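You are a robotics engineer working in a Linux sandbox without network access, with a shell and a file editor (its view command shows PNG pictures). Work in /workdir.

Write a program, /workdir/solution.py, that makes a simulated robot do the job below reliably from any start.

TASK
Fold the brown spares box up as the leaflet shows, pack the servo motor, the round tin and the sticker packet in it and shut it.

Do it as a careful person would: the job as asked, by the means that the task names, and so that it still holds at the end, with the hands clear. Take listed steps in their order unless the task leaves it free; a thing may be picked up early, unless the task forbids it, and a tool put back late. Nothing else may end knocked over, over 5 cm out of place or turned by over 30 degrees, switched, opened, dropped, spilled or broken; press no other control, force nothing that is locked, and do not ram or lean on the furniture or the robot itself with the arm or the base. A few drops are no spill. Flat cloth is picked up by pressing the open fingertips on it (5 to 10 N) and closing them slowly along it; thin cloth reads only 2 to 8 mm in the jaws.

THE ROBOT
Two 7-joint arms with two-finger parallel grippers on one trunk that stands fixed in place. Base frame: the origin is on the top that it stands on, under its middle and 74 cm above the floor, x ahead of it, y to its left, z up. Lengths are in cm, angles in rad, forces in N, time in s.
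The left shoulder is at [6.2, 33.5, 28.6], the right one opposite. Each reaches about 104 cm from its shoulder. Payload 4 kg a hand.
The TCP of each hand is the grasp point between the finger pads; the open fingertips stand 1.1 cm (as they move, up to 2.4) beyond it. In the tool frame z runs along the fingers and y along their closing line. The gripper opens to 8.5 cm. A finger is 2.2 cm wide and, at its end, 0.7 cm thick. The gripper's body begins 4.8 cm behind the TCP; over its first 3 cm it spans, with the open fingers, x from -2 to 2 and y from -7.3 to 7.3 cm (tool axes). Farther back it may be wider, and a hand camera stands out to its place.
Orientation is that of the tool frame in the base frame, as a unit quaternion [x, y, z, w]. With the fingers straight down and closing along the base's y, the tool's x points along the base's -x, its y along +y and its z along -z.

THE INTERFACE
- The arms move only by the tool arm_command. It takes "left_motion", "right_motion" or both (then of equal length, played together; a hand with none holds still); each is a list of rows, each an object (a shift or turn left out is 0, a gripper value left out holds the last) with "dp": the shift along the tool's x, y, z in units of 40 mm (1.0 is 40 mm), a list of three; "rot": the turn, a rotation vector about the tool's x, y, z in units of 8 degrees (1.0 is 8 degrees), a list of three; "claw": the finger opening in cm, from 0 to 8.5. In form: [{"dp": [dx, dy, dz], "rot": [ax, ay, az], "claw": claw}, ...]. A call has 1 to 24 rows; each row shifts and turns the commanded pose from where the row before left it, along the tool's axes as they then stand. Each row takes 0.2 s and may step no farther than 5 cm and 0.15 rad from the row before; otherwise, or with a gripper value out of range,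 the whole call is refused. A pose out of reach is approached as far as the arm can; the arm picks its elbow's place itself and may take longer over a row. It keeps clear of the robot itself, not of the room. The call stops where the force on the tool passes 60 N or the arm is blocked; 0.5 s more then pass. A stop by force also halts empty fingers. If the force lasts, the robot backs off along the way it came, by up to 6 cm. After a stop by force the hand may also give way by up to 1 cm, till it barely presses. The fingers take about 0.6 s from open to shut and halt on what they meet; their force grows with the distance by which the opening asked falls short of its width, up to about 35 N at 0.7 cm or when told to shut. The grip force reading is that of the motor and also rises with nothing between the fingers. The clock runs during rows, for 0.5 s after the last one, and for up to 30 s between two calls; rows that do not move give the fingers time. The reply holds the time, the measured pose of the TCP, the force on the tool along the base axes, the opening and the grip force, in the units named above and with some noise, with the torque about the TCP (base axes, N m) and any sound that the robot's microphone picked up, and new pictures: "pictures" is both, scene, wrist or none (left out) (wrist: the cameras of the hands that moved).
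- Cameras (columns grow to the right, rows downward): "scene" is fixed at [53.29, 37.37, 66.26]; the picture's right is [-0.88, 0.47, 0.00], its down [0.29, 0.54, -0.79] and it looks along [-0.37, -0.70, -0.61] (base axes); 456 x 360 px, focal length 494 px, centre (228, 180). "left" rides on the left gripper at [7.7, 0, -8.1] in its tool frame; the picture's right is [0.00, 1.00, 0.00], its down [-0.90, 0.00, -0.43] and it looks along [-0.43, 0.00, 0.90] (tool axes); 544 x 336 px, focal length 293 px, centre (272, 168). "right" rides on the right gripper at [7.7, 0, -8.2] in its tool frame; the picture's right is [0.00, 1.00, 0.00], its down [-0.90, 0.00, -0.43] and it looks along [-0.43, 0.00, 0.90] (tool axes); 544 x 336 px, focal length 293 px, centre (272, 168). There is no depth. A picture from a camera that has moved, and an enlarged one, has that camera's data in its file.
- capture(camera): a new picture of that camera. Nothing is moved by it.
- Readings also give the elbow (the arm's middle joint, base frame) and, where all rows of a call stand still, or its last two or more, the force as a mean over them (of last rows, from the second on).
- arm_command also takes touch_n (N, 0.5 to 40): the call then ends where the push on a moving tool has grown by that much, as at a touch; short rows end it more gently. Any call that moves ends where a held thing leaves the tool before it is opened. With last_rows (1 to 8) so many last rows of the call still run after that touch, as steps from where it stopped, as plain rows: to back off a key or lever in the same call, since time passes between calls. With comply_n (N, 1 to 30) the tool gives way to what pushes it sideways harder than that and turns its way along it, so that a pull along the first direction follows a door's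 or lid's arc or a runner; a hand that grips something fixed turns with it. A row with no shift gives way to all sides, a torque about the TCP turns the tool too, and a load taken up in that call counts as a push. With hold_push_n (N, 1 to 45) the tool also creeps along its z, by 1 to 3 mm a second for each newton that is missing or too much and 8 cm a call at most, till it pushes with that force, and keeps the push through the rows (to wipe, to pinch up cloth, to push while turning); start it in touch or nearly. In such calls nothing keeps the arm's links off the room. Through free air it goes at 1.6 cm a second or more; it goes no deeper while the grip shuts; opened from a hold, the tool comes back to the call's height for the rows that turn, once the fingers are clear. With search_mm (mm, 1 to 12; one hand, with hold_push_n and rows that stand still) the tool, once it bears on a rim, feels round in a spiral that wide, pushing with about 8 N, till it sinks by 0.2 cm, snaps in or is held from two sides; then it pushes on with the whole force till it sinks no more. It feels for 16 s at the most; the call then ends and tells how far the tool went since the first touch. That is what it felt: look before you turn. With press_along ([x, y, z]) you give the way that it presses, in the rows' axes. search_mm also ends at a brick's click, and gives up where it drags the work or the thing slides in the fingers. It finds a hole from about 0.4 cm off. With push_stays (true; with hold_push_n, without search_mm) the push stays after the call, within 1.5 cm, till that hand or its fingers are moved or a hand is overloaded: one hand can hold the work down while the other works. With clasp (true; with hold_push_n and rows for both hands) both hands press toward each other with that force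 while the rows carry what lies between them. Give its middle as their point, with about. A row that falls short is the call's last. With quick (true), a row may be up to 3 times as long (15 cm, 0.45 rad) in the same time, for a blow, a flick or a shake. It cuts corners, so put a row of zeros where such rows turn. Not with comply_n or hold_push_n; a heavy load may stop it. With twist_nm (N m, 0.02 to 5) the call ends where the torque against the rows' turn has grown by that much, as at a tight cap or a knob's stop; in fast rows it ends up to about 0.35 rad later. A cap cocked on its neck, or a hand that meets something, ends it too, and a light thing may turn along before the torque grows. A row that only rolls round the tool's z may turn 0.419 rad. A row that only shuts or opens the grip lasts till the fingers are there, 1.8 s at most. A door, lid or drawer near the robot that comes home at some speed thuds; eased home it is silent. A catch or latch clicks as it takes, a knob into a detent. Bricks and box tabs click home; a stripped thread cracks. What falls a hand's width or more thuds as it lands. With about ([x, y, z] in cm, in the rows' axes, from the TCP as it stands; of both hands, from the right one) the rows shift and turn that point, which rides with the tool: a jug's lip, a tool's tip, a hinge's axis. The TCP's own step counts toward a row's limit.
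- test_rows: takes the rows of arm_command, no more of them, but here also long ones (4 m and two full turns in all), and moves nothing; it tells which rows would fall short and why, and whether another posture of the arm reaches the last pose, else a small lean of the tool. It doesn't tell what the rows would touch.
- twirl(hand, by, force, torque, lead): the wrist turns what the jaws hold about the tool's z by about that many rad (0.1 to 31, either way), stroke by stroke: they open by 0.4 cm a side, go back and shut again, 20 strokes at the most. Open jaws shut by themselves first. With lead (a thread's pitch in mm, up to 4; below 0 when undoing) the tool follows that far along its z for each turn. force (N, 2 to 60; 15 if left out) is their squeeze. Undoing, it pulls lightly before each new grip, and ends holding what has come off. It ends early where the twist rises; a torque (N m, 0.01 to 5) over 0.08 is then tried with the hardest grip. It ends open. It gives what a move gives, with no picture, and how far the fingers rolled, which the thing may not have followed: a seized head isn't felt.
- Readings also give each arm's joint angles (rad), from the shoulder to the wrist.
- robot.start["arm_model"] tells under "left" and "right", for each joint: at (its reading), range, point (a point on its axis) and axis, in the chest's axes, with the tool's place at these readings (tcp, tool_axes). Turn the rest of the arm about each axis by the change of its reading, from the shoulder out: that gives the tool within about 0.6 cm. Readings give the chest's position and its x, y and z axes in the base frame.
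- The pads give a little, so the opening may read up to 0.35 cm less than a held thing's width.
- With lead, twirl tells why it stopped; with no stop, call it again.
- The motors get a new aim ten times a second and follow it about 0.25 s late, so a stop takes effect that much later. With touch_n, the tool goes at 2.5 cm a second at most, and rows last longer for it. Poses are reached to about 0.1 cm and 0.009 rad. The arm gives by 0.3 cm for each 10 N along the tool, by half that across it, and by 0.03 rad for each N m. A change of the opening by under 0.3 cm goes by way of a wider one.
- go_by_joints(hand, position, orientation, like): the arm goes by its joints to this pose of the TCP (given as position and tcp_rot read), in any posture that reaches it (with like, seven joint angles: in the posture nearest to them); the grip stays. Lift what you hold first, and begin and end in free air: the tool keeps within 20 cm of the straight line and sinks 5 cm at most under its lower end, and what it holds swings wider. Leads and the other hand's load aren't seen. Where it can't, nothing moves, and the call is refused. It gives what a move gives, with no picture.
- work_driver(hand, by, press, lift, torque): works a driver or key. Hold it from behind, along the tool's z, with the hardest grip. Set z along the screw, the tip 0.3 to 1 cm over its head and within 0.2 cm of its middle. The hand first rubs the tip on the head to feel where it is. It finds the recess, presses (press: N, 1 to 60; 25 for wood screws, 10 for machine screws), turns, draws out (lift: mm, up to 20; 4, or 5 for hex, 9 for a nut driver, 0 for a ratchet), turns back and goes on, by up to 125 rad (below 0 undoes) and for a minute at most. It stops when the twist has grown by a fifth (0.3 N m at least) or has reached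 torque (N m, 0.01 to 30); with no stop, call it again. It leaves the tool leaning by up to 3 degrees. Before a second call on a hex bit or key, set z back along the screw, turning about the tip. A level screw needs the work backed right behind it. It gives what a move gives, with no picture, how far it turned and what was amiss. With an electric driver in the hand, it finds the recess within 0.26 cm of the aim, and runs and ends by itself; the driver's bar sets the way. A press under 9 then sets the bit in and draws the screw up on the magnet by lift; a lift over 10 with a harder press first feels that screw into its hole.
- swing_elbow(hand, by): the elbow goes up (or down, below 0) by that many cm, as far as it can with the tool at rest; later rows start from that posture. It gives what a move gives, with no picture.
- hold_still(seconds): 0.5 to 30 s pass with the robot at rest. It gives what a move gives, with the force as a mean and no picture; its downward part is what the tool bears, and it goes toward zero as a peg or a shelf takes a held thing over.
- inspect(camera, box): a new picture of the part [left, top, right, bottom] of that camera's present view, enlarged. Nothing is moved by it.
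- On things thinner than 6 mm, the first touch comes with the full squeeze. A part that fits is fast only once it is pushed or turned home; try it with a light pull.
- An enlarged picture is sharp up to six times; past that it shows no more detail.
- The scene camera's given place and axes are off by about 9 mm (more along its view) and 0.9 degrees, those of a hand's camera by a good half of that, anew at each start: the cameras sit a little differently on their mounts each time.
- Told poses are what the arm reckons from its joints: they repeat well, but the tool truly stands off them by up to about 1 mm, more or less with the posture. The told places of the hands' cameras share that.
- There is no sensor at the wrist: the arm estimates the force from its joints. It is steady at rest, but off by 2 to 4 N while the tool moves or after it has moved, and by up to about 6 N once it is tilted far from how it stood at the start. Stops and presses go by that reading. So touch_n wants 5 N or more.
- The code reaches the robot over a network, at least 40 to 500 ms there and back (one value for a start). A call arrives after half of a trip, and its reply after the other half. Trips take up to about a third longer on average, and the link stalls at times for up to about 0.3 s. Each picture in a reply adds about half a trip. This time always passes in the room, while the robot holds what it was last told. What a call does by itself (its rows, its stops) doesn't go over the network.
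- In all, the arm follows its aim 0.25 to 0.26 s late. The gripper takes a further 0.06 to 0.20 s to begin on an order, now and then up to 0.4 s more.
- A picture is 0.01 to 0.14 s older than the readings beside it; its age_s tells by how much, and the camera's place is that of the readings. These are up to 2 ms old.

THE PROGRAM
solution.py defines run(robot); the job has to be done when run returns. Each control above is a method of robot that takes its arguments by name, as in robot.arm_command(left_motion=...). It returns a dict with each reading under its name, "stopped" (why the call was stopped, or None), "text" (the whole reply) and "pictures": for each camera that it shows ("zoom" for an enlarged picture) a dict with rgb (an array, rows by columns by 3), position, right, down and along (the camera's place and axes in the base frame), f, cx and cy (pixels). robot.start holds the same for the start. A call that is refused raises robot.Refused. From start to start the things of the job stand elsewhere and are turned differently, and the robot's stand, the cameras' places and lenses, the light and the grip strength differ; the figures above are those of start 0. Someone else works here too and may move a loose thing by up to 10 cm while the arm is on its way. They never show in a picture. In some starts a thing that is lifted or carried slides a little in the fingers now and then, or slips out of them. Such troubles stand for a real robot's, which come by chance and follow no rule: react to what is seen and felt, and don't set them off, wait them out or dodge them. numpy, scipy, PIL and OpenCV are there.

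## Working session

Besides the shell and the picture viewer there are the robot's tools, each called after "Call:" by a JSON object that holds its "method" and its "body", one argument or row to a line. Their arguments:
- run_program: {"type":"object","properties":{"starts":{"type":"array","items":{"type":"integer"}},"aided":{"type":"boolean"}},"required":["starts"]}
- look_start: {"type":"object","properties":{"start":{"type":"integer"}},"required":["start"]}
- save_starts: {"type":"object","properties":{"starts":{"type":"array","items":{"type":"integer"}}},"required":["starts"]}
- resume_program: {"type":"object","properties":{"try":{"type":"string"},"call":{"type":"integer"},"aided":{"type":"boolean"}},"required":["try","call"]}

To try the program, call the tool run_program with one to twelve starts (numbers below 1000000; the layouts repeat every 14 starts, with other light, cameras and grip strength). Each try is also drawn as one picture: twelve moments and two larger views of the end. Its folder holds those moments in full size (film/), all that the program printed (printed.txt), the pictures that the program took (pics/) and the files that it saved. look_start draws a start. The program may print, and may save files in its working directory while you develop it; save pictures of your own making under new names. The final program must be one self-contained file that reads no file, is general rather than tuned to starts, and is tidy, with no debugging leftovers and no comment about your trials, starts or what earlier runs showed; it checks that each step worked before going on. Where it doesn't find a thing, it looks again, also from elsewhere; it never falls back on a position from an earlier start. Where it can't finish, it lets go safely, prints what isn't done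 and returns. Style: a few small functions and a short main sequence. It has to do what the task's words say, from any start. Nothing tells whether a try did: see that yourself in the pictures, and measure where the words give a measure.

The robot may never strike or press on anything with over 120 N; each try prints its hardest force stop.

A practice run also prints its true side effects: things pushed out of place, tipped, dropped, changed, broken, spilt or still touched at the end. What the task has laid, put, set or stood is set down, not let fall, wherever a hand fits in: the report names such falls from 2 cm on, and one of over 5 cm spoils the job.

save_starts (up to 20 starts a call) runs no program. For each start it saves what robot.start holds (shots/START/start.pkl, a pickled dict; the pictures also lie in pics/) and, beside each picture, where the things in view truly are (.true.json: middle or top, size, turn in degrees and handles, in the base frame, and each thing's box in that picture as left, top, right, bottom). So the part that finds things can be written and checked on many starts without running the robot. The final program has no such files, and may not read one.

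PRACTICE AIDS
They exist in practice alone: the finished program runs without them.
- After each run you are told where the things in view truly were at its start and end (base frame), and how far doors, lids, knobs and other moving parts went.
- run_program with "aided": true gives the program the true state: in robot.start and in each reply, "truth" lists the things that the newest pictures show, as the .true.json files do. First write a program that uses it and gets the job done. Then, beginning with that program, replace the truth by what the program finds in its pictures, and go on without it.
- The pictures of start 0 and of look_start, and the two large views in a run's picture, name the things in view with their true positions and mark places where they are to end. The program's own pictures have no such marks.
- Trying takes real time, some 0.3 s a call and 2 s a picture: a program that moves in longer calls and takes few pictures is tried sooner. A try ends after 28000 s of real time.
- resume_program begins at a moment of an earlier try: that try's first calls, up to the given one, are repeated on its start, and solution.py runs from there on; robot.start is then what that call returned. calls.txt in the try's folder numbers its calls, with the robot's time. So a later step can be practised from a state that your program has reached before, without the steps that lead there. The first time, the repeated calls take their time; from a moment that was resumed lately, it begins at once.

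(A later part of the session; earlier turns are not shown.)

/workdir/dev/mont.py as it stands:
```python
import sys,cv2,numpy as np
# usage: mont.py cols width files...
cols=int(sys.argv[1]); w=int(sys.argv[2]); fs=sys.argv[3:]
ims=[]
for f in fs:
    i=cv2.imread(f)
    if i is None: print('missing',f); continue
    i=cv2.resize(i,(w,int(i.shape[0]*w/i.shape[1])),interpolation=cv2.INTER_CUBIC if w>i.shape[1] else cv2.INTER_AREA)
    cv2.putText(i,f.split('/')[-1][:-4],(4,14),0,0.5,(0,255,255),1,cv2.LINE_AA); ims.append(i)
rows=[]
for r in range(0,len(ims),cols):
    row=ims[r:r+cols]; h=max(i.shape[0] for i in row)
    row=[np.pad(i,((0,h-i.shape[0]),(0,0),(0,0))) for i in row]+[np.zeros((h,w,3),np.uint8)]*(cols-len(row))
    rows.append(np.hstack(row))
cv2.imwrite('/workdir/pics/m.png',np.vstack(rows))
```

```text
truly, parts that move: brown spares box right side turns from 90 (shut) to 0 (open) degrees: -0 at the start, -0 to 145.5 on the way, 89.7 at the end; brown spares box right front ear turns from 90 (shut) to 0 (open) degrees: -0 at the start, -17.9 to 159.6 on the way, 89.6 at the end; brown spares box right back ear turns from 90 (shut) to 0 (open) degrees: 0 at the start, -17.9 to 161.3 on the way, 89.5 at the end; brown spares box front wall turns from 90 (shut) to 0 (open) degrees: -0 at the start, -0.1 to 90.5 on the way, 89.5 at the end; brown spares box wall top turns from 90 (shut) to 0 (open) degrees: -0 at the start, -0 to 91.7 on the way, 90.7 at the end; brown spares box inner wall turns from 90 (shut) to 0 (open) degrees: -0 at the start, -0 to 133.9 on the way, 88.5 at the end; brown spares box back wall turns from 90 (shut) to 0 (open) degrees: -0 at the start, -3 to 90.5 on the way, 87.8 at the end; brown spares box left front ear turns from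 90 (shut) to 0 (open) degrees: -0 at the start, -20.7 to 159.7 on the way, 89.6 at the end
The box is folded, packed and shut.

start 500: the program ran to its end; ended at 1405 s after 562 calls; force stops 0; side effects: none; picture: runs/083_start500/film.png
truly, at the start (base frame, cm): brown spares box middle [26.1, -20.7, 0.1], turned 106.0 degrees; servo motor middle [33.0, -41.1, 1.0], turned -68.0 degrees; brown spares box inside top [26.0, -20.7, 0.2], turned 106.0 degrees; round tin middle [40.7, -43.9, 1.0], turned -127.0 degrees; sticker packet middle [22.9, -41.7, 0.9], turned 119.0 degrees; brown spares box right front ear middle [32.9, -7.5, 0.1], turned to -0.0 degrees (shut 90.0, open 0.0); brown spares box wall top middle [38.6, -17.0, 0.1], turned to -0.0 degrees (shut 90.0, open 0.0); brown spares box inner wall middle [41.4, -16.3, 0.1], turned to -0.0 degrees (shut 90.0, open 0.0); brown spares box front wall middle [35.9, -17.9, 0.1], turned to -0.0 degrees (shut 90.0, open 0.0); brown spares box right side middle [23.1, -10.3, 0.1], turned to -0.0 degrees (shut 90.0, open 0.0); brown spares box left front ear middle [38.9, -28.1, 0.1], turned to -0.0 degrees (shut 90.0, open 0.0); brown spares box left side middle [29.1, -31.0, 0.1], turned to -0.0 degrees (shut 90.0, open 0.0); brown spares box right back ear middle [13.5, -13.2, 0.1], turned to 0.0 degrees (shut 90.0, open 0.0); brown spares box left back ear middle [19.5, -33.8, 0.1], turned to 0.0 degrees (shut 90.0, open 0.0); brown spares box back wall middle [16.4, -23.5, 0.1], turned to -0.0 degrees (shut 90.0, open 0.0)
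truly, at the end (base frame, cm): brown spares box middle [36.4, -16.8, 0.1], turned 91.0 degrees; servo motor middle [32.8, -29.9, 1.0], turned 49.0 degrees; brown spares box inside top [36.3, -16.8, 0.2], turned 91.0 degrees; round tin middle [40.7, -43.9, 1.0], turned -127.0 degrees; sticker packet middle [22.9, -41.7, 0.9], turned 119.0 degrees; brown spares box left lid wing middle [19.3, -24.6, 8.4], turned to 96.0 degrees (shut 90.0, open 0.0); brown spares box left side middle [36.6, -24.9, 2.8], turned to 89.4 degrees (shut 90.0, open 0.0); brown spares box left back ear middle [29.5, -22.2, 2.8], turned to 94.3 degrees (shut 90.0, open 0.0); brown spares box wall top middle [43.7, -16.6, 5.4], turned to 89.9 degrees (shut 90.0, open 0.0); brown spares box lid flap middle [12.4, -17.3, 12.5], turned to 59.0 degrees (shut 90.0, open 0.0); brown spares box lid middle [18.3, -17.1, 6.5], turned to 3.1 degrees (shut 90.0, open 0.0); brown spares box inner wall middle [43.4, -16.6, 2.8], turned to 89.3 degrees (shut 90.0, open 0.0); brown spares box right lid wing middle [18.9, -9.5, 8.4], turned to 94.8 degrees (shut 90.0, open 0.0); brown spares box back wall middle [26.6, -17.0, 1.4], turned to 29.2 degrees (shut 90.0, open 0.0); brown spares box front wall middle [43.9, -16.6, 2.8], turned to 89.5 degrees (shut 90.0, open 0.0); brown spares box right back ear middle [29.2, -11.6, 2.7], turned to 92.4 degrees (shut 90.0, open 0.0)
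truly, parts that move: brown spares box right front ear turns from 90 (shut) to 0 (open) degrees: -0 at the start, -21.1 to 159.1 on the way, 89.6 at the end; brown spares box wall top turns from 90 (shut) to 0 (open) degrees: -0 at the start, -0.1 to 90.9 on the way, 89.9 at the end; brown spares box inner wall turns from 90 (shut) to 0 (open) degrees: -0 at the start, -0.1 to 133.4 on the way, 89.3 at the end; brown spares box front wall turns from 90 (shut) to 0 (open) degrees: -0 at the start, -0.1 to 90.5 on the way, 89.5 at the end; brown spares box right side turns from 90 (shut) to 0 (open) degrees: -0 at the start, -0 to 146.6 on the way, 90.1 at the end; brown spares box left front ear turns from 90 (shut) to 0 (open) degrees: -0 at the start, -21.4 to 159.6 on the way, 89.6 at the end; brown spares box left side turns from 90 (shut) to 0 (open) degrees: -0 at the start, -0 to 146.7 on the way, 89.4 at the end; brown spares box right back ear turns from 90 (shut) to 0 (open) degrees: 0 at the start, -21 to 158.2 on the way, 92.4 at the end
Not done: packing, shutting the box (the servo motor could not be moved to its place).

start 501: the program ran to its end; ended at 1038 s after 404 calls; force stops 0; side effects: none; picture: runs/083_start501/film.png
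truly, at the start (base frame, cm): brown spares box middle [28.2, -26.9, 0.1], turned 107.0 degrees; servo motor middle [38.0, -48.4, 1.0], turned 120.0 degrees; brown spares box inside top [28.1, -26.9, 0.2], turned 107.0 degrees; round tin middle [27.6, -47.3, 1.0], turned -157.0 degrees; sticker packet middle [19.8, -48.0, 0.9], turned -157.0 degrees; brown spares box right front ear middle [34.7, -13.6, 0.1], turned to -0.0 degrees (shut 90.0, open 0.0); brown spares box left front ear middle [41.1, -34.1, 0.1], turned to -0.0 degrees (shut 90.0, open 0.0); brown spares box left side middle [31.4, -37.2, 0.1], turned to -0.0 degrees (shut 90.0, open 0.0); brown spares box right side middle [25.0, -16.6, 0.1], turned to -0.0 degrees (shut 90.0, open 0.0); brown spares box inner wall middle [43.4, -22.2, 0.1], turned to -0.0 degrees (shut 90.0, open 0.0); brown spares box wall top middle [40.6, -23.0, 0.1], turned to -0.0 degrees (shut 90.0, open 0.0); brown spares box front wall middle [37.9, -23.9, 0.1], turned to -0.0 degrees (shut 90.0, open 0.0); brown spares box left back ear middle [21.8, -40.1, 0.1], turned to 0.0 degrees (shut 90.0, open 0.0); red t-shirt middle [22.5, 19.8, 2.6], its own corners (two of the hem, then the upper outer ends) [[28.0, 22.1, 0.6], [25.4, 17.4, 0.2], [21.6, 23.1, 0.1], [22.6, 5.2, 0.7]], the middle of its top edge [18.5, 16.0, 0.2], 20% lying open; brown spares box right back ear middle [15.4, -19.6, 0.1], turned to 0.0 degrees (shut 90.0, open 0.0); brown spares box back wall middle [18.5, -29.9, 0.1], turned to -0.0 degrees (shut 90.0, open 0.0)
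truly, at the end (base frame, cm): brown spares box right lid wing middle [36.6, -8.5, 3.3], turned to 92.2 degrees (shut 90.0, open 0.0); brown spares box left lid wing middle [36.8, -23.7, 3.3], turned to 95.9 degrees (shut 90.0, open 0.0); brown spares box right side middle [36.8, -8.1, 2.8], turned to 89.6 degrees (shut 90.0, open 0.0); brown spares box left side middle [37.0, -24.3, 2.8], turned to 89.7 degrees (shut 90.0, open 0.0); brown spares box lid middle [36.3, -16.2, 5.3], turned to 92.6 degrees (shut 90.0, open 0.0); brown spares box back wall middle [29.3, -16.3, 2.8], turned to 87.8 degrees (shut 90.0, open 0.0); brown spares box wall top middle [44.2, -16.1, 5.4], turned to 90.6 degrees (shut 90.0, open 0.0); red t-shirt middle [22.5, 19.8, 2.6], its own corners (two of the hem, then the upper outer ends) [[28.0, 22.1, 0.6], [25.4, 17.4, 0.2], [21.6, 23.1, 0.1], [22.6, 5.2, 0.7]], the middle of its top edge [18.5, 16.0, 0.2], 20% lying open; brown spares box inner wall middle [43.9, -16.1, 2.8], turned to 88.6 degrees (shut 90.0, open 0.0); brown spares box front wall middle [44.4, -16.1, 2.8], turned to 89.5 degrees (shut 90.0, open 0.0)
truly, parts that move: brown spares box right front ear turns from 90 (shut) to 0 (open) degrees: -0 at the start, -21.8 to 159.4 on the way, 89.6 at the end; brown spares box left front ear turns from 90 (shut) to 0 (open) degrees: -0 at the start, -18.5 to 157.9 on the way, 89.6 at the end; brown spares box left side turns from 90 (shut) to 0 (open) degrees: -0 at the start, -0 to 145.7 on the way, 89.7 at the end; brown spares box right side turns from 90 (shut) to 0 (open) degrees: -0 at the start, -0 to 146.8 on the way, 89.6 at the end; brown spares box inner wall turns from 90 (shut) to 0 (open) degrees: -0 at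 the start, -0.1 to 132.6 on the way, 88.6 at the end; brown spares box wall top turns from 90 (shut) to 0 (open) degrees: -0 at the start, -0.1 to 91.6 on the way, 90.6 at the end; brown spares box front wall turns from 90 (shut) to 0 (open) degrees: -0 at the start, -0.1 to 90.5 on the way, 89.5 at the end; brown spares box left back ear turns from 90 (shut) to 0 (open) degrees: 0 at the start, -18.5 to 160.8 on the way, 89.5 at the end
The box is folded, packed and shut.

start 503: the program ran to its end; ended at 995 s after 395 calls; force stops 0; side effects: none; picture: runs/083_start503/film.png
truly, at the start (base frame, cm): brown spares box middle [30.7, -26.9, 0.1], turned 109.0 degrees; servo motor middle [39.0, -50.0, 1.0], turned 110.0 degrees; brown spares box inside top [30.6, -27.0, 0.2], turned 109.0 degrees; round tin middle [28.7, -47.3, 1.0], turned -131.0 degrees; sticker packet middle [19.2, -50.5, 0.9], turned -15.0 degrees; brown spares box inner wall middle [45.7, -21.8, 0.1], turned to -0.0 degrees (shut 90.0, open 0.0); brown spares box right front ear middle [36.8, -13.5, 0.1], turned to -0.0 degrees (shut 90.0, open 0.0); brown spares box wall top middle [43.0, -22.7, 0.1], turned to -0.0 degrees (shut 90.0, open 0.0); brown spares box front wall middle [40.3, -23.6, 0.1], turned to -0.0 degrees (shut 90.0, open 0.0); brown spares box left side middle [34.2, -37.1, 0.1], turned to -0.0 degrees (shut 90.0, open 0.0); brown spares box left back ear middle [24.7, -40.3, 0.1], turned to 0.0 degrees (shut 90.0, open 0.0); brown spares box left front ear middle [43.8, -33.8, 0.1], turned to -0.0 degrees (shut 90.0, open 0.0); brown spares box right side middle [27.2, -16.8, 0.1], turned to -0.0 degrees (shut 90.0, open 0.0); brown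 spares box left lid wing middle [14.8, -42.8, 0.1], turned to 0.0 degrees (shut 90.0, open 0.0)
truly, at the end (base frame, cm): brown spares box right lid wing middle [36.7, -8.5, 3.3], turned to 91.9 degrees (shut 90.0, open 0.0); brown spares box left lid wing middle [36.7, -23.8, 3.3], turned to 94.0 degrees (shut 90.0, open 0.0); brown spares box right side middle [36.9, -8.1, 2.8], turned to 89.3 degrees (shut 90.0, open 0.0); brown spares box left side middle [36.9, -24.3, 2.8], turned to 89.7 degrees (shut 90.0, open 0.0); brown spares box lid middle [36.3, -16.2, 5.4], turned to 92.3 degrees (shut 90.0, open 0.0); brown spares box back wall middle [29.3, -16.2, 2.8], turned to 87.8 degrees (shut 90.0, open 0.0); brown spares box wall top middle [44.1, -16.2, 5.4], turned to 88.6 degrees (shut 90.0, open 0.0); red t-shirt middle [22.5, 19.8, 2.6], its own corners (two of the hem, then the upper outer ends) [[28.0, 22.1, 0.6], [25.4, 17.4, 0.2], [21.6, 23.1, 0.1], [22.6, 5.2, 0.7]], the middle of its top edge [18.5, 16.0, 0.2], 20% lying open; brown spares box inner wall middle [43.8, -16.2, 2.8], turned to 90.6 degrees (shut 90.0, open 0.0); brown spares box front wall middle [44.4, -16.2, 2.8], turned to 89.5 degrees (shut 90.0, open 0.0)
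truly, parts that move: brown spares box inner wall turns from 90 (shut) to 0 (open) degrees: -0 at the start, -0 to 130.1 on the way, 90.6 at the end; brown spares box right front ear turns from 90 (shut) to 0 (open) degrees: -0 at the start, -16.8 to 162 on the way, 89.6 at the end; brown spares box wall top turns from 90 (shut) to 0 (open) degrees: -0 at the start, -0.1 to 90.3 on the way, 88.6 at the end; brown spares box front wall turns from 90 (shut) to 0 (open) degrees: -0 at the start, -0.1 to 90.5 on the way, 89.5 at the end; brown spares box left side turns from 90 (shut) to 0 (open) degrees: -0 at the start, -0 to 147.4 on the way, 89.7 at the end; brown spares box left back ear turns from 90 (shut) to 0 (open) degrees: 0 at the start, -23.5 to 158.8 on the way, 89.5 at the end; brown spares box left front ear turns from 90 (shut) to 0 (open) degrees: -0 at the start, -23.5 to 158.1 on the way, 89.6 at the end; brown spares box right side turns from 90 (shut) to 0 (open) degrees: -0 at the start, -0.1 to 145.1 on the way, 89.3 at the end
The box is folded, packed and shut.

start 504: the program ran to its end; ended at 1195 s after 444 calls; force stops 0; side effects: none; picture: runs/083_start504/film.png
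truly, at the start (base frame, cm): brown spares box middle [29.2, -21.8, 0.1], turned 103.0 degrees; servo motor middle [26.9, -43.4, 1.0], turned 102.0 degrees; brown spares box inside top [29.0, -21.9, 0.2], turned 103.0 degrees; round tin middle [38.1, -45.8, 1.0], turned -90.0 degrees; brown spares box right front ear middle [36.7, -9.1, 0.1], turned to -0.0 degrees (shut 90.0, open 0.0); brown spares box right side middle [26.8, -11.4, 0.1], turned to -0.0 degrees (shut 90.0, open 0.0); brown spares box wall top middle [41.8, -19.0, 0.1], turned to -0.0 degrees (shut 90.0, open 0.0); brown spares box front wall middle [39.0, -19.6, 0.1], turned to -0.0 degrees (shut 90.0, open 0.0); brown spares box inner wall middle [44.6, -18.3, 0.1], turned to -0.0 degrees (shut 90.0, open 0.0); brown spares box left side middle [31.5, -32.3, 0.1], turned to -0.0 degrees (shut 90.0, open 0.0); brown spares box left front ear middle [41.4, -30.0, 0.1], turned to -0.0 degrees (shut 90.0, open 0.0); brown spares box right back ear middle [17.0, -13.6, 0.1], turned to 0.0 degrees (shut 90.0, open 0.0); brown spares box left back ear middle [21.7, -34.5, 0.1], turned to 0.0 degrees (shut 90.0, open 0.0); brown spares box back wall middle [19.3, -24.1, 0.1], turned to -0.0 degrees (shut 90.0, open 0.0); red t-shirt middle [22.5, 24.8, 2.6], its own corners (two of the hem, then the upper outer ends) [[28.0, 27.1, 0.6], [25.4, 22.4, 0.2], [21.6, 28.1, 0.1], [22.6, 10.2, 0.7]], the middle of its top edge [18.5, 21.0, 0.2], 20% lying open; brown spares box right lid wing middle [7.2, -16.8, 0.1], turned to 0.0 degrees (shut 90.0, open 0.0)
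truly, at the end (base frame, cm): brown spares box left lid wing middle [36.6, -24.0, 3.2], turned to 95.4 degrees (shut 90.0, open 0.0); brown spares box right lid wing middle [36.6, -8.7, 3.2], turned to 92.0 degrees (shut 90.0, open 0.0); brown spares box left side middle [36.7, -24.5, 2.8], turned to 89.6 degrees (shut 90.0, open 0.0); brown spares box right side middle [36.8, -8.3, 2.8], turned to 89.4 degrees (shut 90.0, open 0.0); brown spares box lid middle [36.3, -16.4, 5.3], turned to 92.9 degrees (shut 90.0, open 0.0); brown spares box back wall middle [29.3, -16.4, 2.8], turned to 88.2 degrees (shut 90.0, open 0.0); brown spares box wall top middle [44.1, -16.4, 5.4], turned to 90.3 degrees (shut 90.0, open 0.0); brown spares box lid flap middle [43.4, -16.4, 2.9], turned to 87.0 degrees (shut 90.0, open 0.0); brown spares box inner wall middle [43.8, -16.4, 2.8], turned to 88.9 degrees (shut 90.0, open 0.0); brown spares box front wall middle [44.3, -16.4, 2.8], turned to 89.5 degrees (shut 90.0, open 0.0); red t-shirt middle [22.5, 24.8, 2.6], its own corners (two of the hem, then the upper outer ends) [[28.0, 27.1, 0.6], [25.4, 22.4, 0.2], [21.6, 28.1, 0.1], [22.6, 10.2, 0.7]], the middle of its top edge [18.5, 21.0, 0.2], 20% lying open
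truly, parts that move: brown spares box right front ear turns from 90 (shut) to 0 (open) degrees: -0 at the start, -20.2 to 160 on the way, 89.6 at the end; brown spares box right side turns from 90 (shut) to 0 (open) degrees: -0 at the start, -0 to 146.3 on the way, 89.4 at the end; brown spares box wall top turns from 90 (shut) to 0 (open) degrees: -0 at the start, -0.1 to 91.7 on the way, 90.3 at the end; brown spares box front wall turns from 90 (shut) to 0 (open) degrees: -0 at the start, -0.1 to 90.5 on the way, 89.5 at the end; brown spares box inner wall turns from 90 (shut) to 0 (open) degrees: -0 at the start, -0.1 to 136.4 on the way, 88.9 at the end; brown spares box left side turns from 90 (shut) to 0 (open) degrees: -0 at the start, -0 to 145.5 on the way, 89.6 at the end; brown spares box left front ear turns from 90 (shut) to 0 (open) degrees: -0 at the start, -18 to 158.4 on the way, 89.6 at the end; brown spares box right back ear turns from 90 (shut) to 0 (open) degrees: 0 at the start, -20.1 to 159 on the way, 90.1 at the end
The box is folded, packed and shut.

start 505: the program ran to its end; ended at 974 s after 397 calls; force stops 0; side effects: none; picture: runs/083_start505/film.png
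truly, at the start (base frame, cm): brown spares box middle [25.2, -27.7, 0.1], turned 110.0 degrees; servo motor middle [40.3, -48.0, 1.0], turned -19.0 degrees; brown spares box inside top [25.1, -27.7, 0.2], turned 110.0 degrees; round tin middle [30.9, -51.2, 1.0], turned -116.0 degrees; sticker packet middle [19.1, -51.6, 0.9], turned -176.0 degrees; brown spares box left front ear middle [38.4, -34.3, 0.1], turned to -0.0 degrees (shut 90.0, open 0.0); brown spares box left side middle [28.9, -37.8, 0.1], turned to -0.0 degrees (shut 90.0, open 0.0); brown spares box inner wall middle [40.1, -22.3, 0.1], turned to -0.0 degrees (shut 90.0, open 0.0); brown spares box right front ear middle [31.1, -14.2, 0.1], turned to -0.0 degrees (shut 90.0, open 0.0); brown spares box wall top middle [37.5, -23.3, 0.1], turned to -0.0 degrees (shut 90.0, open 0.0); brown spares box left back ear middle [19.4, -41.2, 0.1], turned to 0.0 degrees (shut 90.0, open 0.0); brown spares box front wall middle [34.7, -24.3, 0.1], turned to -0.0 degrees (shut 90.0, open 0.0)
truly, at the end (base frame, cm): brown spares box right lid wing middle [36.4, -8.7, 3.3], turned to 93.5 degrees (shut 90.0, open 0.0); brown spares box left lid wing middle [37.0, -23.9, 3.3], turned to 94.6 degrees (shut 90.0, open 0.0); brown spares box right side middle [36.6, -8.2, 2.8], turned to 89.9 degrees (shut 90.0, open 0.0); brown spares box left side middle [37.2, -24.4, 2.8], turned to 89.8 degrees (shut 90.0, open 0.0); brown spares box lid middle [36.3, -16.4, 5.3], turned to 92.8 degrees (shut 90.0, open 0.0); brown spares box back wall middle [29.3, -16.7, 2.8], turned to 87.8 degrees (shut 90.0, open 0.0); brown spares box wall top middle [44.2, -16.0, 5.4], turned to 90.8 degrees (shut 90.0, open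 0.0); red t-shirt middle [22.5, 19.8, 2.6], its own corners (two of the hem, then the upper outer ends) [[28.0, 22.1, 0.6], [25.4, 17.4, 0.2], [21.6, 23.1, 0.1], [22.6, 5.2, 0.7]], the middle of its top edge [18.5, 16.0, 0.2], 20% lying open; brown spares box inner wall middle [43.9, -16.0, 2.8], turned to 88.4 degrees (shut 90.0, open 0.0); brown spares box front wall middle [44.4, -16.0, 2.8], turned to 89.5 degrees (shut 90.0, open 0.0)
truly, parts that move: brown spares box left front ear turns from 90 (shut) to 0 (open) degrees: -0 at the start, -21.3 to 157.7 on the way, 89.6 at the end; brown spares box left side turns from 90 (shut) to 0 (open) degrees: -0 at the start, -0 to 146.7 on the way, 89.8 at the end; brown spares box inner wall turns from 90 (shut) to 0 (open) degrees: -0 at the start, -0 to 134.9 on the way, 88.4 at the end; brown spares box right front ear turns from 90 (shut) to 0 (open) degrees: -0 at the start, -19.5 to 159.8 on the way, 89.6 at the end; brown spares box wall top turns from 90 (shut) to 0 (open) degrees: -0 at the start, -0 to 92.1 on the way, 90.8 at the end; brown spares box left back ear turns from 90 (shut) to 0 (open) degrees: 0 at the start, -21.3 to 160.8 on the way, 89.5 at the end; brown spares box front wall turns from 90 (shut) to 0 (open) degrees: -0 at the start, -0.1 to 90.5 on the way, 89.5 at the end; brown spares box back wall turns from 90 (shut) to 0 (open) degrees: -0 at the start, -2.9 to 90.5 on the way, 87.8 at the end
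The box is folded, packed and shut.

start 510: the program ran to its end; ended at 965 s after 384 calls; force stops 0; side effects: none; picture: runs/083_start510/film.png
truly, at the start (base frame, cm): brown spares box middle [26.9, -28.7, 0.1], turned 94.0 degrees; servo motor middle [38.4, -49.7, 1.0], turned 115.0 degrees; brown spares box inside top [26.7, -28.7, 0.2], turned 94.0 degrees; round tin middle [28.9, -49.8, 1.0], turned 124.0 degrees; sticker packet middle [20.7, -49.1, 0.9], turned -49.0 degrees; brown spares box left front ear middle [37.8, -38.6, 0.1], turned to -0.0 degrees (shut 90.0, open 0.0); brown spares box left side middle [27.7, -39.4, 0.1], turned to -0.0 degrees (shut 90.0, open 0.0); brown spares box right front ear middle [36.2, -17.2, 0.1], turned to -0.0 degrees (shut 90.0, open 0.0); brown spares box wall top middle [39.8, -27.7, 0.1], turned to -0.0 degrees (shut 90.0, open 0.0); brown spares box inner wall middle [42.7, -27.5, 0.1], turned to -0.0 degrees (shut 90.0, open 0.0); brown spares box front wall middle [36.9, -27.9, 0.1], turned to -0.0 degrees (shut 90.0, open 0.0); brown spares box left back ear middle [17.6, -40.1, 0.1], turned to 0.0 degrees (shut 90.0, open 0.0); brown spares box right side middle [26.0, -17.9, 0.1], turned to -0.0 degrees (shut 90.0, open 0.0); brown spares box back wall middle [16.8, -29.4, 0.1], turned to -0.0 degrees (shut 90.0, open 0.0)
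truly, at the end (base frame, cm): brown spares box middle [37.0, -16.6, 0.1], turned 89.0 degrees; brown spares box left lid wing middle [36.7, -24.2, 3.3], turned to 94.5 degrees (shut 90.0, open 0.0); brown spares box right lid wing middle [36.9, -8.9, 3.3], turned to 90.4 degrees (shut 90.0, open 0.0); brown spares box left side middle [37.0, -24.7, 2.8], turned to 89.4 degrees (shut 90.0, open 0.0); brown spares box right side middle [37.1, -8.5, 2.8], turned to 90.4 degrees (shut 90.0, open 0.0); brown spares box lid middle [36.5, -16.6, 5.3], turned to 92.9 degrees (shut 90.0, open 0.0); brown spares box back wall middle [29.5, -16.5, 2.8], turned to 87.8 degrees (shut 90.0, open 0.0); brown spares box wall top middle [44.3, -16.7, 5.4], turned to 89.9 degrees (shut 90.0, open 0.0); red t-shirt middle [22.5, 19.8, 2.6], its own corners (two of the hem, then the upper outer ends) [[28.0, 22.1, 0.6], [25.4, 17.4, 0.2], [21.6, 23.1, 0.1], [22.6, 5.2, 0.7]], the middle of its top edge [18.5, 16.0, 0.2], 20% lying open; brown spares box lid flap middle [43.7, -16.7, 3.0], turned to 87.0 degrees (shut 90.0, open 0.0); brown spares box inner wall middle [44.0, -16.7, 2.8], turned to 89.3 degrees (shut 90.0, open 0.0); brown spares box front wall middle [44.5, -16.7, 2.8], turned to 89.5 degrees (shut 90.0, open 0.0)
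truly, parts that move: brown spares box left front ear turns from 90 (shut) to 0 (open) degrees: -0 at the start, -22 to 157.9 on the way, 89.6 at the end; brown spares box left side turns from 90 (shut) to 0 (open) degrees: -0 at the start, -0 to 146.9 on the way, 89.4 at the end; brown spares box right front ear turns from 90 (shut) to 0 (open) degrees: -0 at the start, -20.4 to 158.9 on the way, 89.6 at the end; brown spares box wall top turns from 90 (shut) to 0 (open) degrees: -0 at the start, -0.1 to 90.9 on the way, 89.9 at the end; brown spares box inner wall turns from 90 (shut) to 0 (open) degrees: -0 at the start, -0.1 to 132.3 on the way, 89.3 at the end; brown spares box front wall turns from 90 (shut) to 0 (open) degrees: -0 at the start, -0.1 to 90.5 on the way, 89.5 at the end; brown spares box left back ear turns from 90 (shut) to 0 (open) degrees: 0 at the start, -22 to 158 on the way, 89.5 at the end; brown spares box right side turns from 90 (shut) to 0 (open) degrees: -0 at the start, -0 to 146.3 on the way, 90.4 at the end
The box is folded, packed and shut.

start 511: the program ran to its end; ended at 1141 s after 406 calls; force stops 0; side effects: none; picture: runs/083_start511/film.png
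truly, at the start (base frame, cm): brown spares box middle [29.0, -25.7, 0.1], turned 117.0 degrees; servo motor middle [38.6, -50.0, 1.0], turned -85.0 degrees; brown spares box inside top [28.9, -25.7, 0.2], turned 117.0 degrees; round tin middle [26.2, -48.5, 1.0], turned 65.0 degrees; sticker packet middle [10.1, -51.3, 0.9], turned 37.0 degrees; brown spares box right front ear middle [33.2, -11.5, 0.1], turned to -0.0 degrees (shut 90.0, open 0.0); brown spares box inner wall middle [43.1, -18.4, 0.1], turned to -0.0 degrees (shut 90.0, open 0.0); brown spares box wall top middle [40.6, -19.7, 0.1], turned to -0.0 degrees (shut 90.0, open 0.0); brown spares box front wall middle [38.0, -21.0, 0.1], turned to -0.0 degrees (shut 90.0, open 0.0); brown spares box right side middle [24.1, -16.1, 0.1], turned to -0.0 degrees (shut 90.0, open 0.0); brown spares box left side middle [33.9, -35.2, 0.1], turned to -0.0 degrees (shut 90.0, open 0.0); brown spares box left front ear middle [43.0, -30.6, 0.1], turned to -0.0 degrees (shut 90.0, open 0.0); red t-shirt middle [22.5, 19.8, 2.6], its own corners (two of the hem, then the upper outer ends) [[28.0, 22.1, 0.6], [25.4, 17.4, 0.2], [21.6, 23.1, 0.1], [22.6, 5.2, 0.7]], the middle of its top edge [18.5, 16.0, 0.2], 20% lying open; brown spares box left back ear middle [25.0, -39.8, 0.1], turned to 0.0 degrees (shut 90.0, open 0.0); brown spares box right back ear middle [15.2, -20.7, 0.1], turned to 0.0 degrees (shut 90.0, open 0.0); brown spares box back wall middle [20.0, -30.3, 0.1], turned to -0.0 degrees (shut 90.0, open 0.0)
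truly, at the end (base frame, cm): brown spares box left lid wing middle [36.3, -23.9, 3.3], turned to 94.5 degrees (shut 90.0, open 0.0); brown spares box right lid wing middle [36.6, -8.6, 3.3], turned to 90.8 degrees (shut 90.0, open 0.0); brown spares box left side middle [36.5, -24.4, 2.8], turned to 89.6 degrees (shut 90.0, open 0.0); brown spares box right side middle [36.8, -8.2, 2.8], turned to 89.7 degrees (shut 90.0, open 0.0); brown spares box lid middle [36.1, -16.3, 5.4], turned to 92.3 degrees (shut 90.0, open 0.0); brown spares box back wall middle [29.1, -16.2, 2.8], turned to 87.7 degrees (shut 90.0, open 0.0); brown spares box wall top middle [43.9, -16.4, 5.4], turned to 90.4 degrees (shut 90.0, open 0.0); red t-shirt middle [22.5, 19.8, 2.6], its own corners (two of the hem, then the upper outer ends) [[28.0, 22.1, 0.6], [25.4, 17.4, 0.2], [21.6, 23.1, 0.1], [22.6, 5.2, 0.7]], the middle of its top edge [18.5, 16.0, 0.2], 20% lying open; brown spares box lid flap middle [43.3, -16.4, 3.2], turned to 87.6 degrees (shut 90.0, open 0.0); brown spares box inner wall middle [43.6, -16.4, 2.8], turned to 88.9 degrees (shut 90.0, open 0.0); brown spares box front wall middle [44.1, -16.4, 2.8], turned to 89.5 degrees (shut 90.0, open 0.0)
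truly, parts that move: brown spares box right front ear turns from 90 (shut) to 0 (open) degrees: -0 at the start, -20.1 to 160.2 on the way, 89.6 at the end; brown spares box inner wall turns from 90 (shut) to 0 (open) degrees: -0 at the start, -0.1 to 133.7 on the way, 88.9 at the end; brown spares box wall top turns from 90 (shut) to 0 (open) degrees: -0 at the start, -0.1 to 91.5 on the way, 90.4 at the end; brown spares box front wall turns from 90 (shut) to 0 (open) degrees: -0 at the start, -0.1 to 90.5 on the way, 89.5 at the end; brown spares box right side turns from 90 (shut) to 0 (open) degrees: -0 at the start, -0 to 146.2 on the way, 89.7 at the end; brown spares box left side turns from 90 (shut) to 0 (open) degrees: -0 at the start, -0 to 147.7 on the way, 89.6 at the end; brown spares box left front ear turns from 90 (shut) to 0 (open) degrees: -0 at the start, -24.2 to 156.5 on the way, 89.6 at the end; brown spares box left back ear turns from 90 (shut) to 0 (open) degrees: 0 at the start, -24.1 to 159 on the way, 89.5 at the end
The box is folded, packed and shut.

start 512: the program ran to its end; ended at 1179 s after 459 calls; force stops 0; side effects: none; picture: runs/083_start512/film.png
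truly, at the start (base frame, cm): brown spares box middle [19.9, 16.3, 0.1], turned 140.0 degrees; servo motor middle [20.5, 42.2, 1.0], turned 19.0 degrees; brown spares box inside top [19.8, 16.2, 0.2], turned 140.0 degrees; round tin middle [42.2, 27.6, 1.0], turned 11.0 degrees; sticker packet middle [34.4, 35.1, 0.9], turned 19.0 degrees; leaflet middle [34.3, -7.0, 13.8], turned -139.0 degrees; brown spares box left side middle [28.1, 9.4, 0.1], turned to -0.0 degrees (shut 90.0, open 0.0); brown spares box left front ear middle [34.6, 17.1, 0.1], turned to -0.0 degrees (shut 90.0, open 0.0); brown spares box left back ear middle [21.6, 1.7, 0.1], turned to 0.0 degrees (shut 90.0, open 0.0); brown spares box front wall middle [26.4, 24.0, 0.1], turned to -0.0 degrees (shut 90.0, open 0.0); brown spares box wall top middle [28.3, 26.2, 0.1], turned to -0.0 degrees (shut 90.0, open 0.0); brown spares box inner wall middle [30.1, 28.4, 0.1], turned to -0.0 degrees (shut 90.0, open 0.0); brown spares box back wall middle [13.4, 8.6, 0.1], turned to -0.0 degrees (shut 90.0, open 0.0); brown spares box left lid wing middle [14.3, -5.5, 0.1], turned to 0.0 degrees (shut 90.0, open 0.0); brown spares box right side middle [11.7, 23.2, 0.1], turned to -0.0 degrees (shut 90.0, open 0.0); brown spares box lid middle [7.1, 1.1, 0.1], turned to 0.0 degrees (shut 90.0, open 0.0)
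truly, at the end (base frame, cm): brown spares box middle [33.5, 21.7, 0.1], turned 103.0 degrees; servo motor middle [20.5, 42.2, 1.0], turned 19.0 degrees; brown spares box inside top [33.4, 21.7, 0.2], turned 103.0 degrees; round tin middle [23.5, 49.4, 1.0], turned 54.0 degrees; sticker packet middle [53.8, 14.1, 0.9], turned -21.0 degrees; leaflet middle [34.2, -6.9, 13.8], turned -139.0 degrees; brown spares box left side middle [35.3, 13.8, 2.8], turned to 90.2 degrees (shut 90.0, open 0.0); brown spares box right side middle [31.6, 29.6, 2.8], turned to 89.8 degrees (shut 90.0, open 0.0); brown spares box left back ear middle [27.9, 15.0, 2.7], turned to 94.7 degrees (shut 90.0, open 0.0); brown spares box right back ear middle [25.3, 25.2, 2.7], turned to 92.0 degrees (shut 90.0, open 0.0); brown spares box wall top middle [40.5, 23.3, 5.4], turned to 91.7 degrees (shut 90.0, open 0.0); brown spares box right lid wing middle [11.8, 26.7, 1.1], turned to 0.6 degrees (shut 90.0, open 0.0); brown spares box left lid wing middle [16.3, 7.6, 1.0], turned to 0.1 degrees (shut 90.0, open 0.0); brown spares box inner wall middle [40.3, 23.3, 2.8], turned to 87.5 degrees (shut 90.0, open 0.0); brown spares box front wall middle [40.8, 23.4, 2.8], turned to 89.5 degrees (shut 90.0, open 0.0); brown spares box back wall middle [23.7, 19.4, 0.9], turned to 17.1 degrees (shut 90.0, open 0.0)
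truly, parts that move: brown spares box left side turns from 90 (shut) to 0 (open) degrees: -0 at the start, -0 to 144.9 on the way, 90.2 at the end; brown spares box left front ear turns from 90 (shut) to 0 (open) degrees: -0 at the start, -14.6 to 162.9 on the way, 89.6 at the end; brown spares box left back ear turns from 90 (shut) to 0 (open) degrees: 0 at the start, -14.6 to 161.9 on the way, 94.7 at the end; brown spares box front wall turns from 90 (shut) to 0 (open) degrees: -0 at the start, -0.5 to 90.5 on the way, 89.5 at the end; brown spares box wall top turns from 90 (shut) to 0 (open) degrees: -0 at the start, -0 to 93.2 on the way, 91.7 at the end; brown spares box inner wall turns from 90 (shut) to 0 (open) degrees: -0 at the start, -0 to 133.1 on the way, 87.5 at the end; brown spares box back wall turns from 90 (shut) to 0 (open) degrees: -0 at the start, -3.3 to 17.8 on the way, 17.1 at the end; brown spares box left lid wing turns from 90 (shut) to 0 (open) degrees: 0 at the start, 0 to 0.1 on the way, 0.1 at the end
Not done: folding the lid, packing, shutting the box (the lid did not stay in the near hand).

start 526: the program ran to its end; ended at 1257 s after 518 calls; force stops 0; side effects: none; picture: runs/083_start526/film.png
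truly, at the start (base frame, cm): brown spares box middle [19.9, 16.3, 0.1], turned 140.0 degrees; servo motor middle [20.5, 42.2, 1.0], turned 19.0 degrees; brown spares box inside top [19.8, 16.2, 0.2], turned 140.0 degrees; round tin middle [42.2, 27.6, 1.0], turned 11.0 degrees; sticker packet middle [34.4, 35.1, 0.9], turned 19.0 degrees; leaflet middle [34.3, -7.0, 13.8], turned -139.0 degrees; brown spares box left side middle [28.1, 9.4, 0.1], turned to -0.0 degrees (shut 90.0, open 0.0); brown spares box left front ear middle [34.6, 17.1, 0.1], turned to -0.0 degrees (shut 90.0, open 0.0); brown spares box left back ear middle [21.6, 1.7, 0.1], turned to 0.0 degrees (shut 90.0, open 0.0); brown spares box front wall middle [26.4, 24.0, 0.1], turned to -0.0 degrees (shut 90.0, open 0.0); brown spares box wall top middle [28.3, 26.2, 0.1], turned to -0.0 degrees (shut 90.0, open 0.0); brown spares box inner wall middle [30.1, 28.4, 0.1], turned to -0.0 degrees (shut 90.0, open 0.0); brown spares box back wall middle [13.4, 8.6, 0.1], turned to -0.0 degrees (shut 90.0, open 0.0); brown spares box left lid wing middle [14.3, -5.5, 0.1], turned to 0.0 degrees (shut 90.0, open 0.0); brown spares box lid middle [7.1, 1.1, 0.1], turned to 0.0 degrees (shut 90.0, open 0.0); brown spares box right side middle [11.7, 23.2, 0.1], turned to -0.0 degrees (shut 90.0, open 0.0)
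truly, at the end (base frame, cm): leaflet middle [34.6, -7.2, 13.8], turned -140.0 degrees; brown spares box left lid wing middle [38.5, 15.2, 3.4], turned to 91.7 degrees (shut 90.0, open 0.0); brown spares box right lid wing middle [39.2, 30.5, 3.4], turned to 95.5 degrees (shut 90.0, open 0.0); brown spares box right side middle [39.4, 31.0, 2.8], turned to 89.7 degrees (shut 90.0, open 0.0); brown spares box left side middle [38.7, 14.8, 2.8], turned to 89.3 degrees (shut 90.0, open 0.0); brown spares box lid middle [38.5, 22.9, 5.5], turned to 91.7 degrees (shut 90.0, open 0.0); brown spares box back wall middle [31.5, 23.2, 2.8], turned to 87.7 degrees (shut 90.0, open 0.0); brown spares box wall top middle [46.3, 22.6, 5.4], turned to 91.4 degrees (shut 90.0, open 0.0); brown spares box inner wall middle [46.0, 22.6, 2.8], turned to 87.8 degrees (shut 90.0, open 0.0); brown spares box front wall middle [46.5, 22.6, 2.8], turned to 89.5 degrees (shut 90.0, open 0.0)
truly, parts that move: brown spares box left side turns from 90 (shut) to 0 (open) degrees: -0 at the start, -0 to 145.8 on the way, 89.3 at the end; brown spares box left front ear turns from 90 (shut) to 0 (open) degrees: -0 at the start, -18.9 to 159.5 on the way, 89.6 at the end; brown spares box left back ear turns from 90 (shut) to 0 (open) degrees: 0 at the start, -18.9 to 160.4 on the way, 89.5 at the end; brown spares box front wall turns from 90 (shut) to 0 (open) degrees: -0 at the start, -0.4 to 90.5 on the way, 89.5 at the end; brown spares box wall top turns from 90 (shut) to 0 (open) degrees: -0 at the start, -0 to 92.6 on the way, 91.4 at the end; brown spares box inner wall turns from 90 (shut) to 0 (open) degrees: -0 at the start, -0 to 131.2 on the way, 87.8 at the end; brown spares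 box back wall turns from 90 (shut) to 0 (open) degrees: -0 at the start, -3.3 to 90.5 on the way, 87.7 at the end; brown spares box left lid wing turns from 90 (shut) to 0 (open) degrees: 0 at the start, 0 to 156.1 on the way, 91.7 at the end
The box is folded, packed and shut.
```

```bash
cd /workdir; awk '$1>=300' runs/083_start500/calls.txt | awk '{printf "%s:%s ", $1, substr($4,1,3)}' | cut -c1-1500; echo; ls runs/083_start500/pics/*.png | sed 's/.*\///' | tail -50 | tr '\n' ' '; python3 dev/mont.py 3 363 $(ls runs/083_start500/pics/*_right.png | tail -36 | head -15)
```

```text
300:arm 301:arm 302:arm 303:go_ 304:go_ 305:go_ 306:arm 307:hol 308:arm 309:cap 310:cap 311:go_ 312:arm 313:arm 314:arm 315:arm 316:arm 317:arm 318:arm 319:hol 320:arm 321:arm 322:arm 323:arm 324:go_ 325:arm 326:go_ 327:arm 328:cap 329:cap 330:cap 331:go_ 332:arm 333:cap 334:go_ 335:arm 336:cap 337:arm 338:arm 339:arm 340:arm 341:arm 342:arm 343:cap 344:go_ 345:arm 346:cap 347:go_ 348:arm 349:cap 350:go_ 351:arm 352:cap 353:go_ 354:arm 355:cap 356:go_ 357:arm 358:cap 359:go_ 360:arm 361:cap 362:arm 363:cap 364:arm 365:arm 366:arm 367:cap 368:go_ 369:arm 370:cap 371:go_ 372:arm 373:cap 374:go_ 375:arm 376:cap 377:go_ 378:arm 379:cap 380:go_ 381:arm 382:cap 383:go_ 384:arm 385:cap 386:arm 387:cap 388:arm 389:arm 390:arm 391:cap 392:go_ 393:arm 394:cap 395:go_ 396:arm 397:cap 398:go_ 399:arm 400:cap 401:go_ 402:arm 403:cap 404:go_ 405:arm 406:cap 407:go_ 408:arm 409:cap 410:arm 411:cap 412:arm 413:arm 414:arm 415:cap 416:go_ 417:arm 418:cap 419:go_ 420:arm 421:cap 422:go_ 423:arm 424:cap 425:go_ 426:arm 427:cap 428:go_ 429:arm 430:cap 431:go_ 432:arm 433:cap 434:arm 435:cap 436:arm 437:arm 438:arm 439:cap 440:go_ 441:arm 442:cap 443:go_ 444:arm 445:cap 446:go_ 447:arm 448:cap 449:go_ 450:arm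 451:cap 452:go_ 453:arm 454:cap 455:go_ 456:arm 457:cap 458:arm 459:cap 460:arm 461:arm 462:arm 463:cap 464:go_ 465:arm 466:cap 467:go_ 468:arm 469:cap 470:go_ 471:arm 472:cap 473:go_ 474:arm 475:cap 476:go_ 477:arm 478:cap 479:go_ 480:arm 481:cap 482:arm 483:cap 484:arm 485:arm 486:arm 487:

461_right.png 463_right.png 468_right.png 471_right.png 474_right.png 477_right.png 480_right.png 483_right.png 486_right.png 488_right.png 492_right.png 495_right.png 498_right.png 502_right.png 505_right.png 508_right.png 511_right.png 513_right.png 517_right.png 520_right.png 523_right.png 526_right.png 529_right.png 533_right.png 536_right.png 538_right.png 542_right.png 545_right.png 548_right.png 551_right.png 554_right.png 557_right.png 560_right.png 562_right.png 566_right.png 570_right.png 573_right.png 576_right.png 579_right.png 582_right.png 585_right.png 587_right.png 591_right.png 594_right.png 597_right.png 600_right.png 604_right.png 607_right.png 610_right.png 612_right.png 
```

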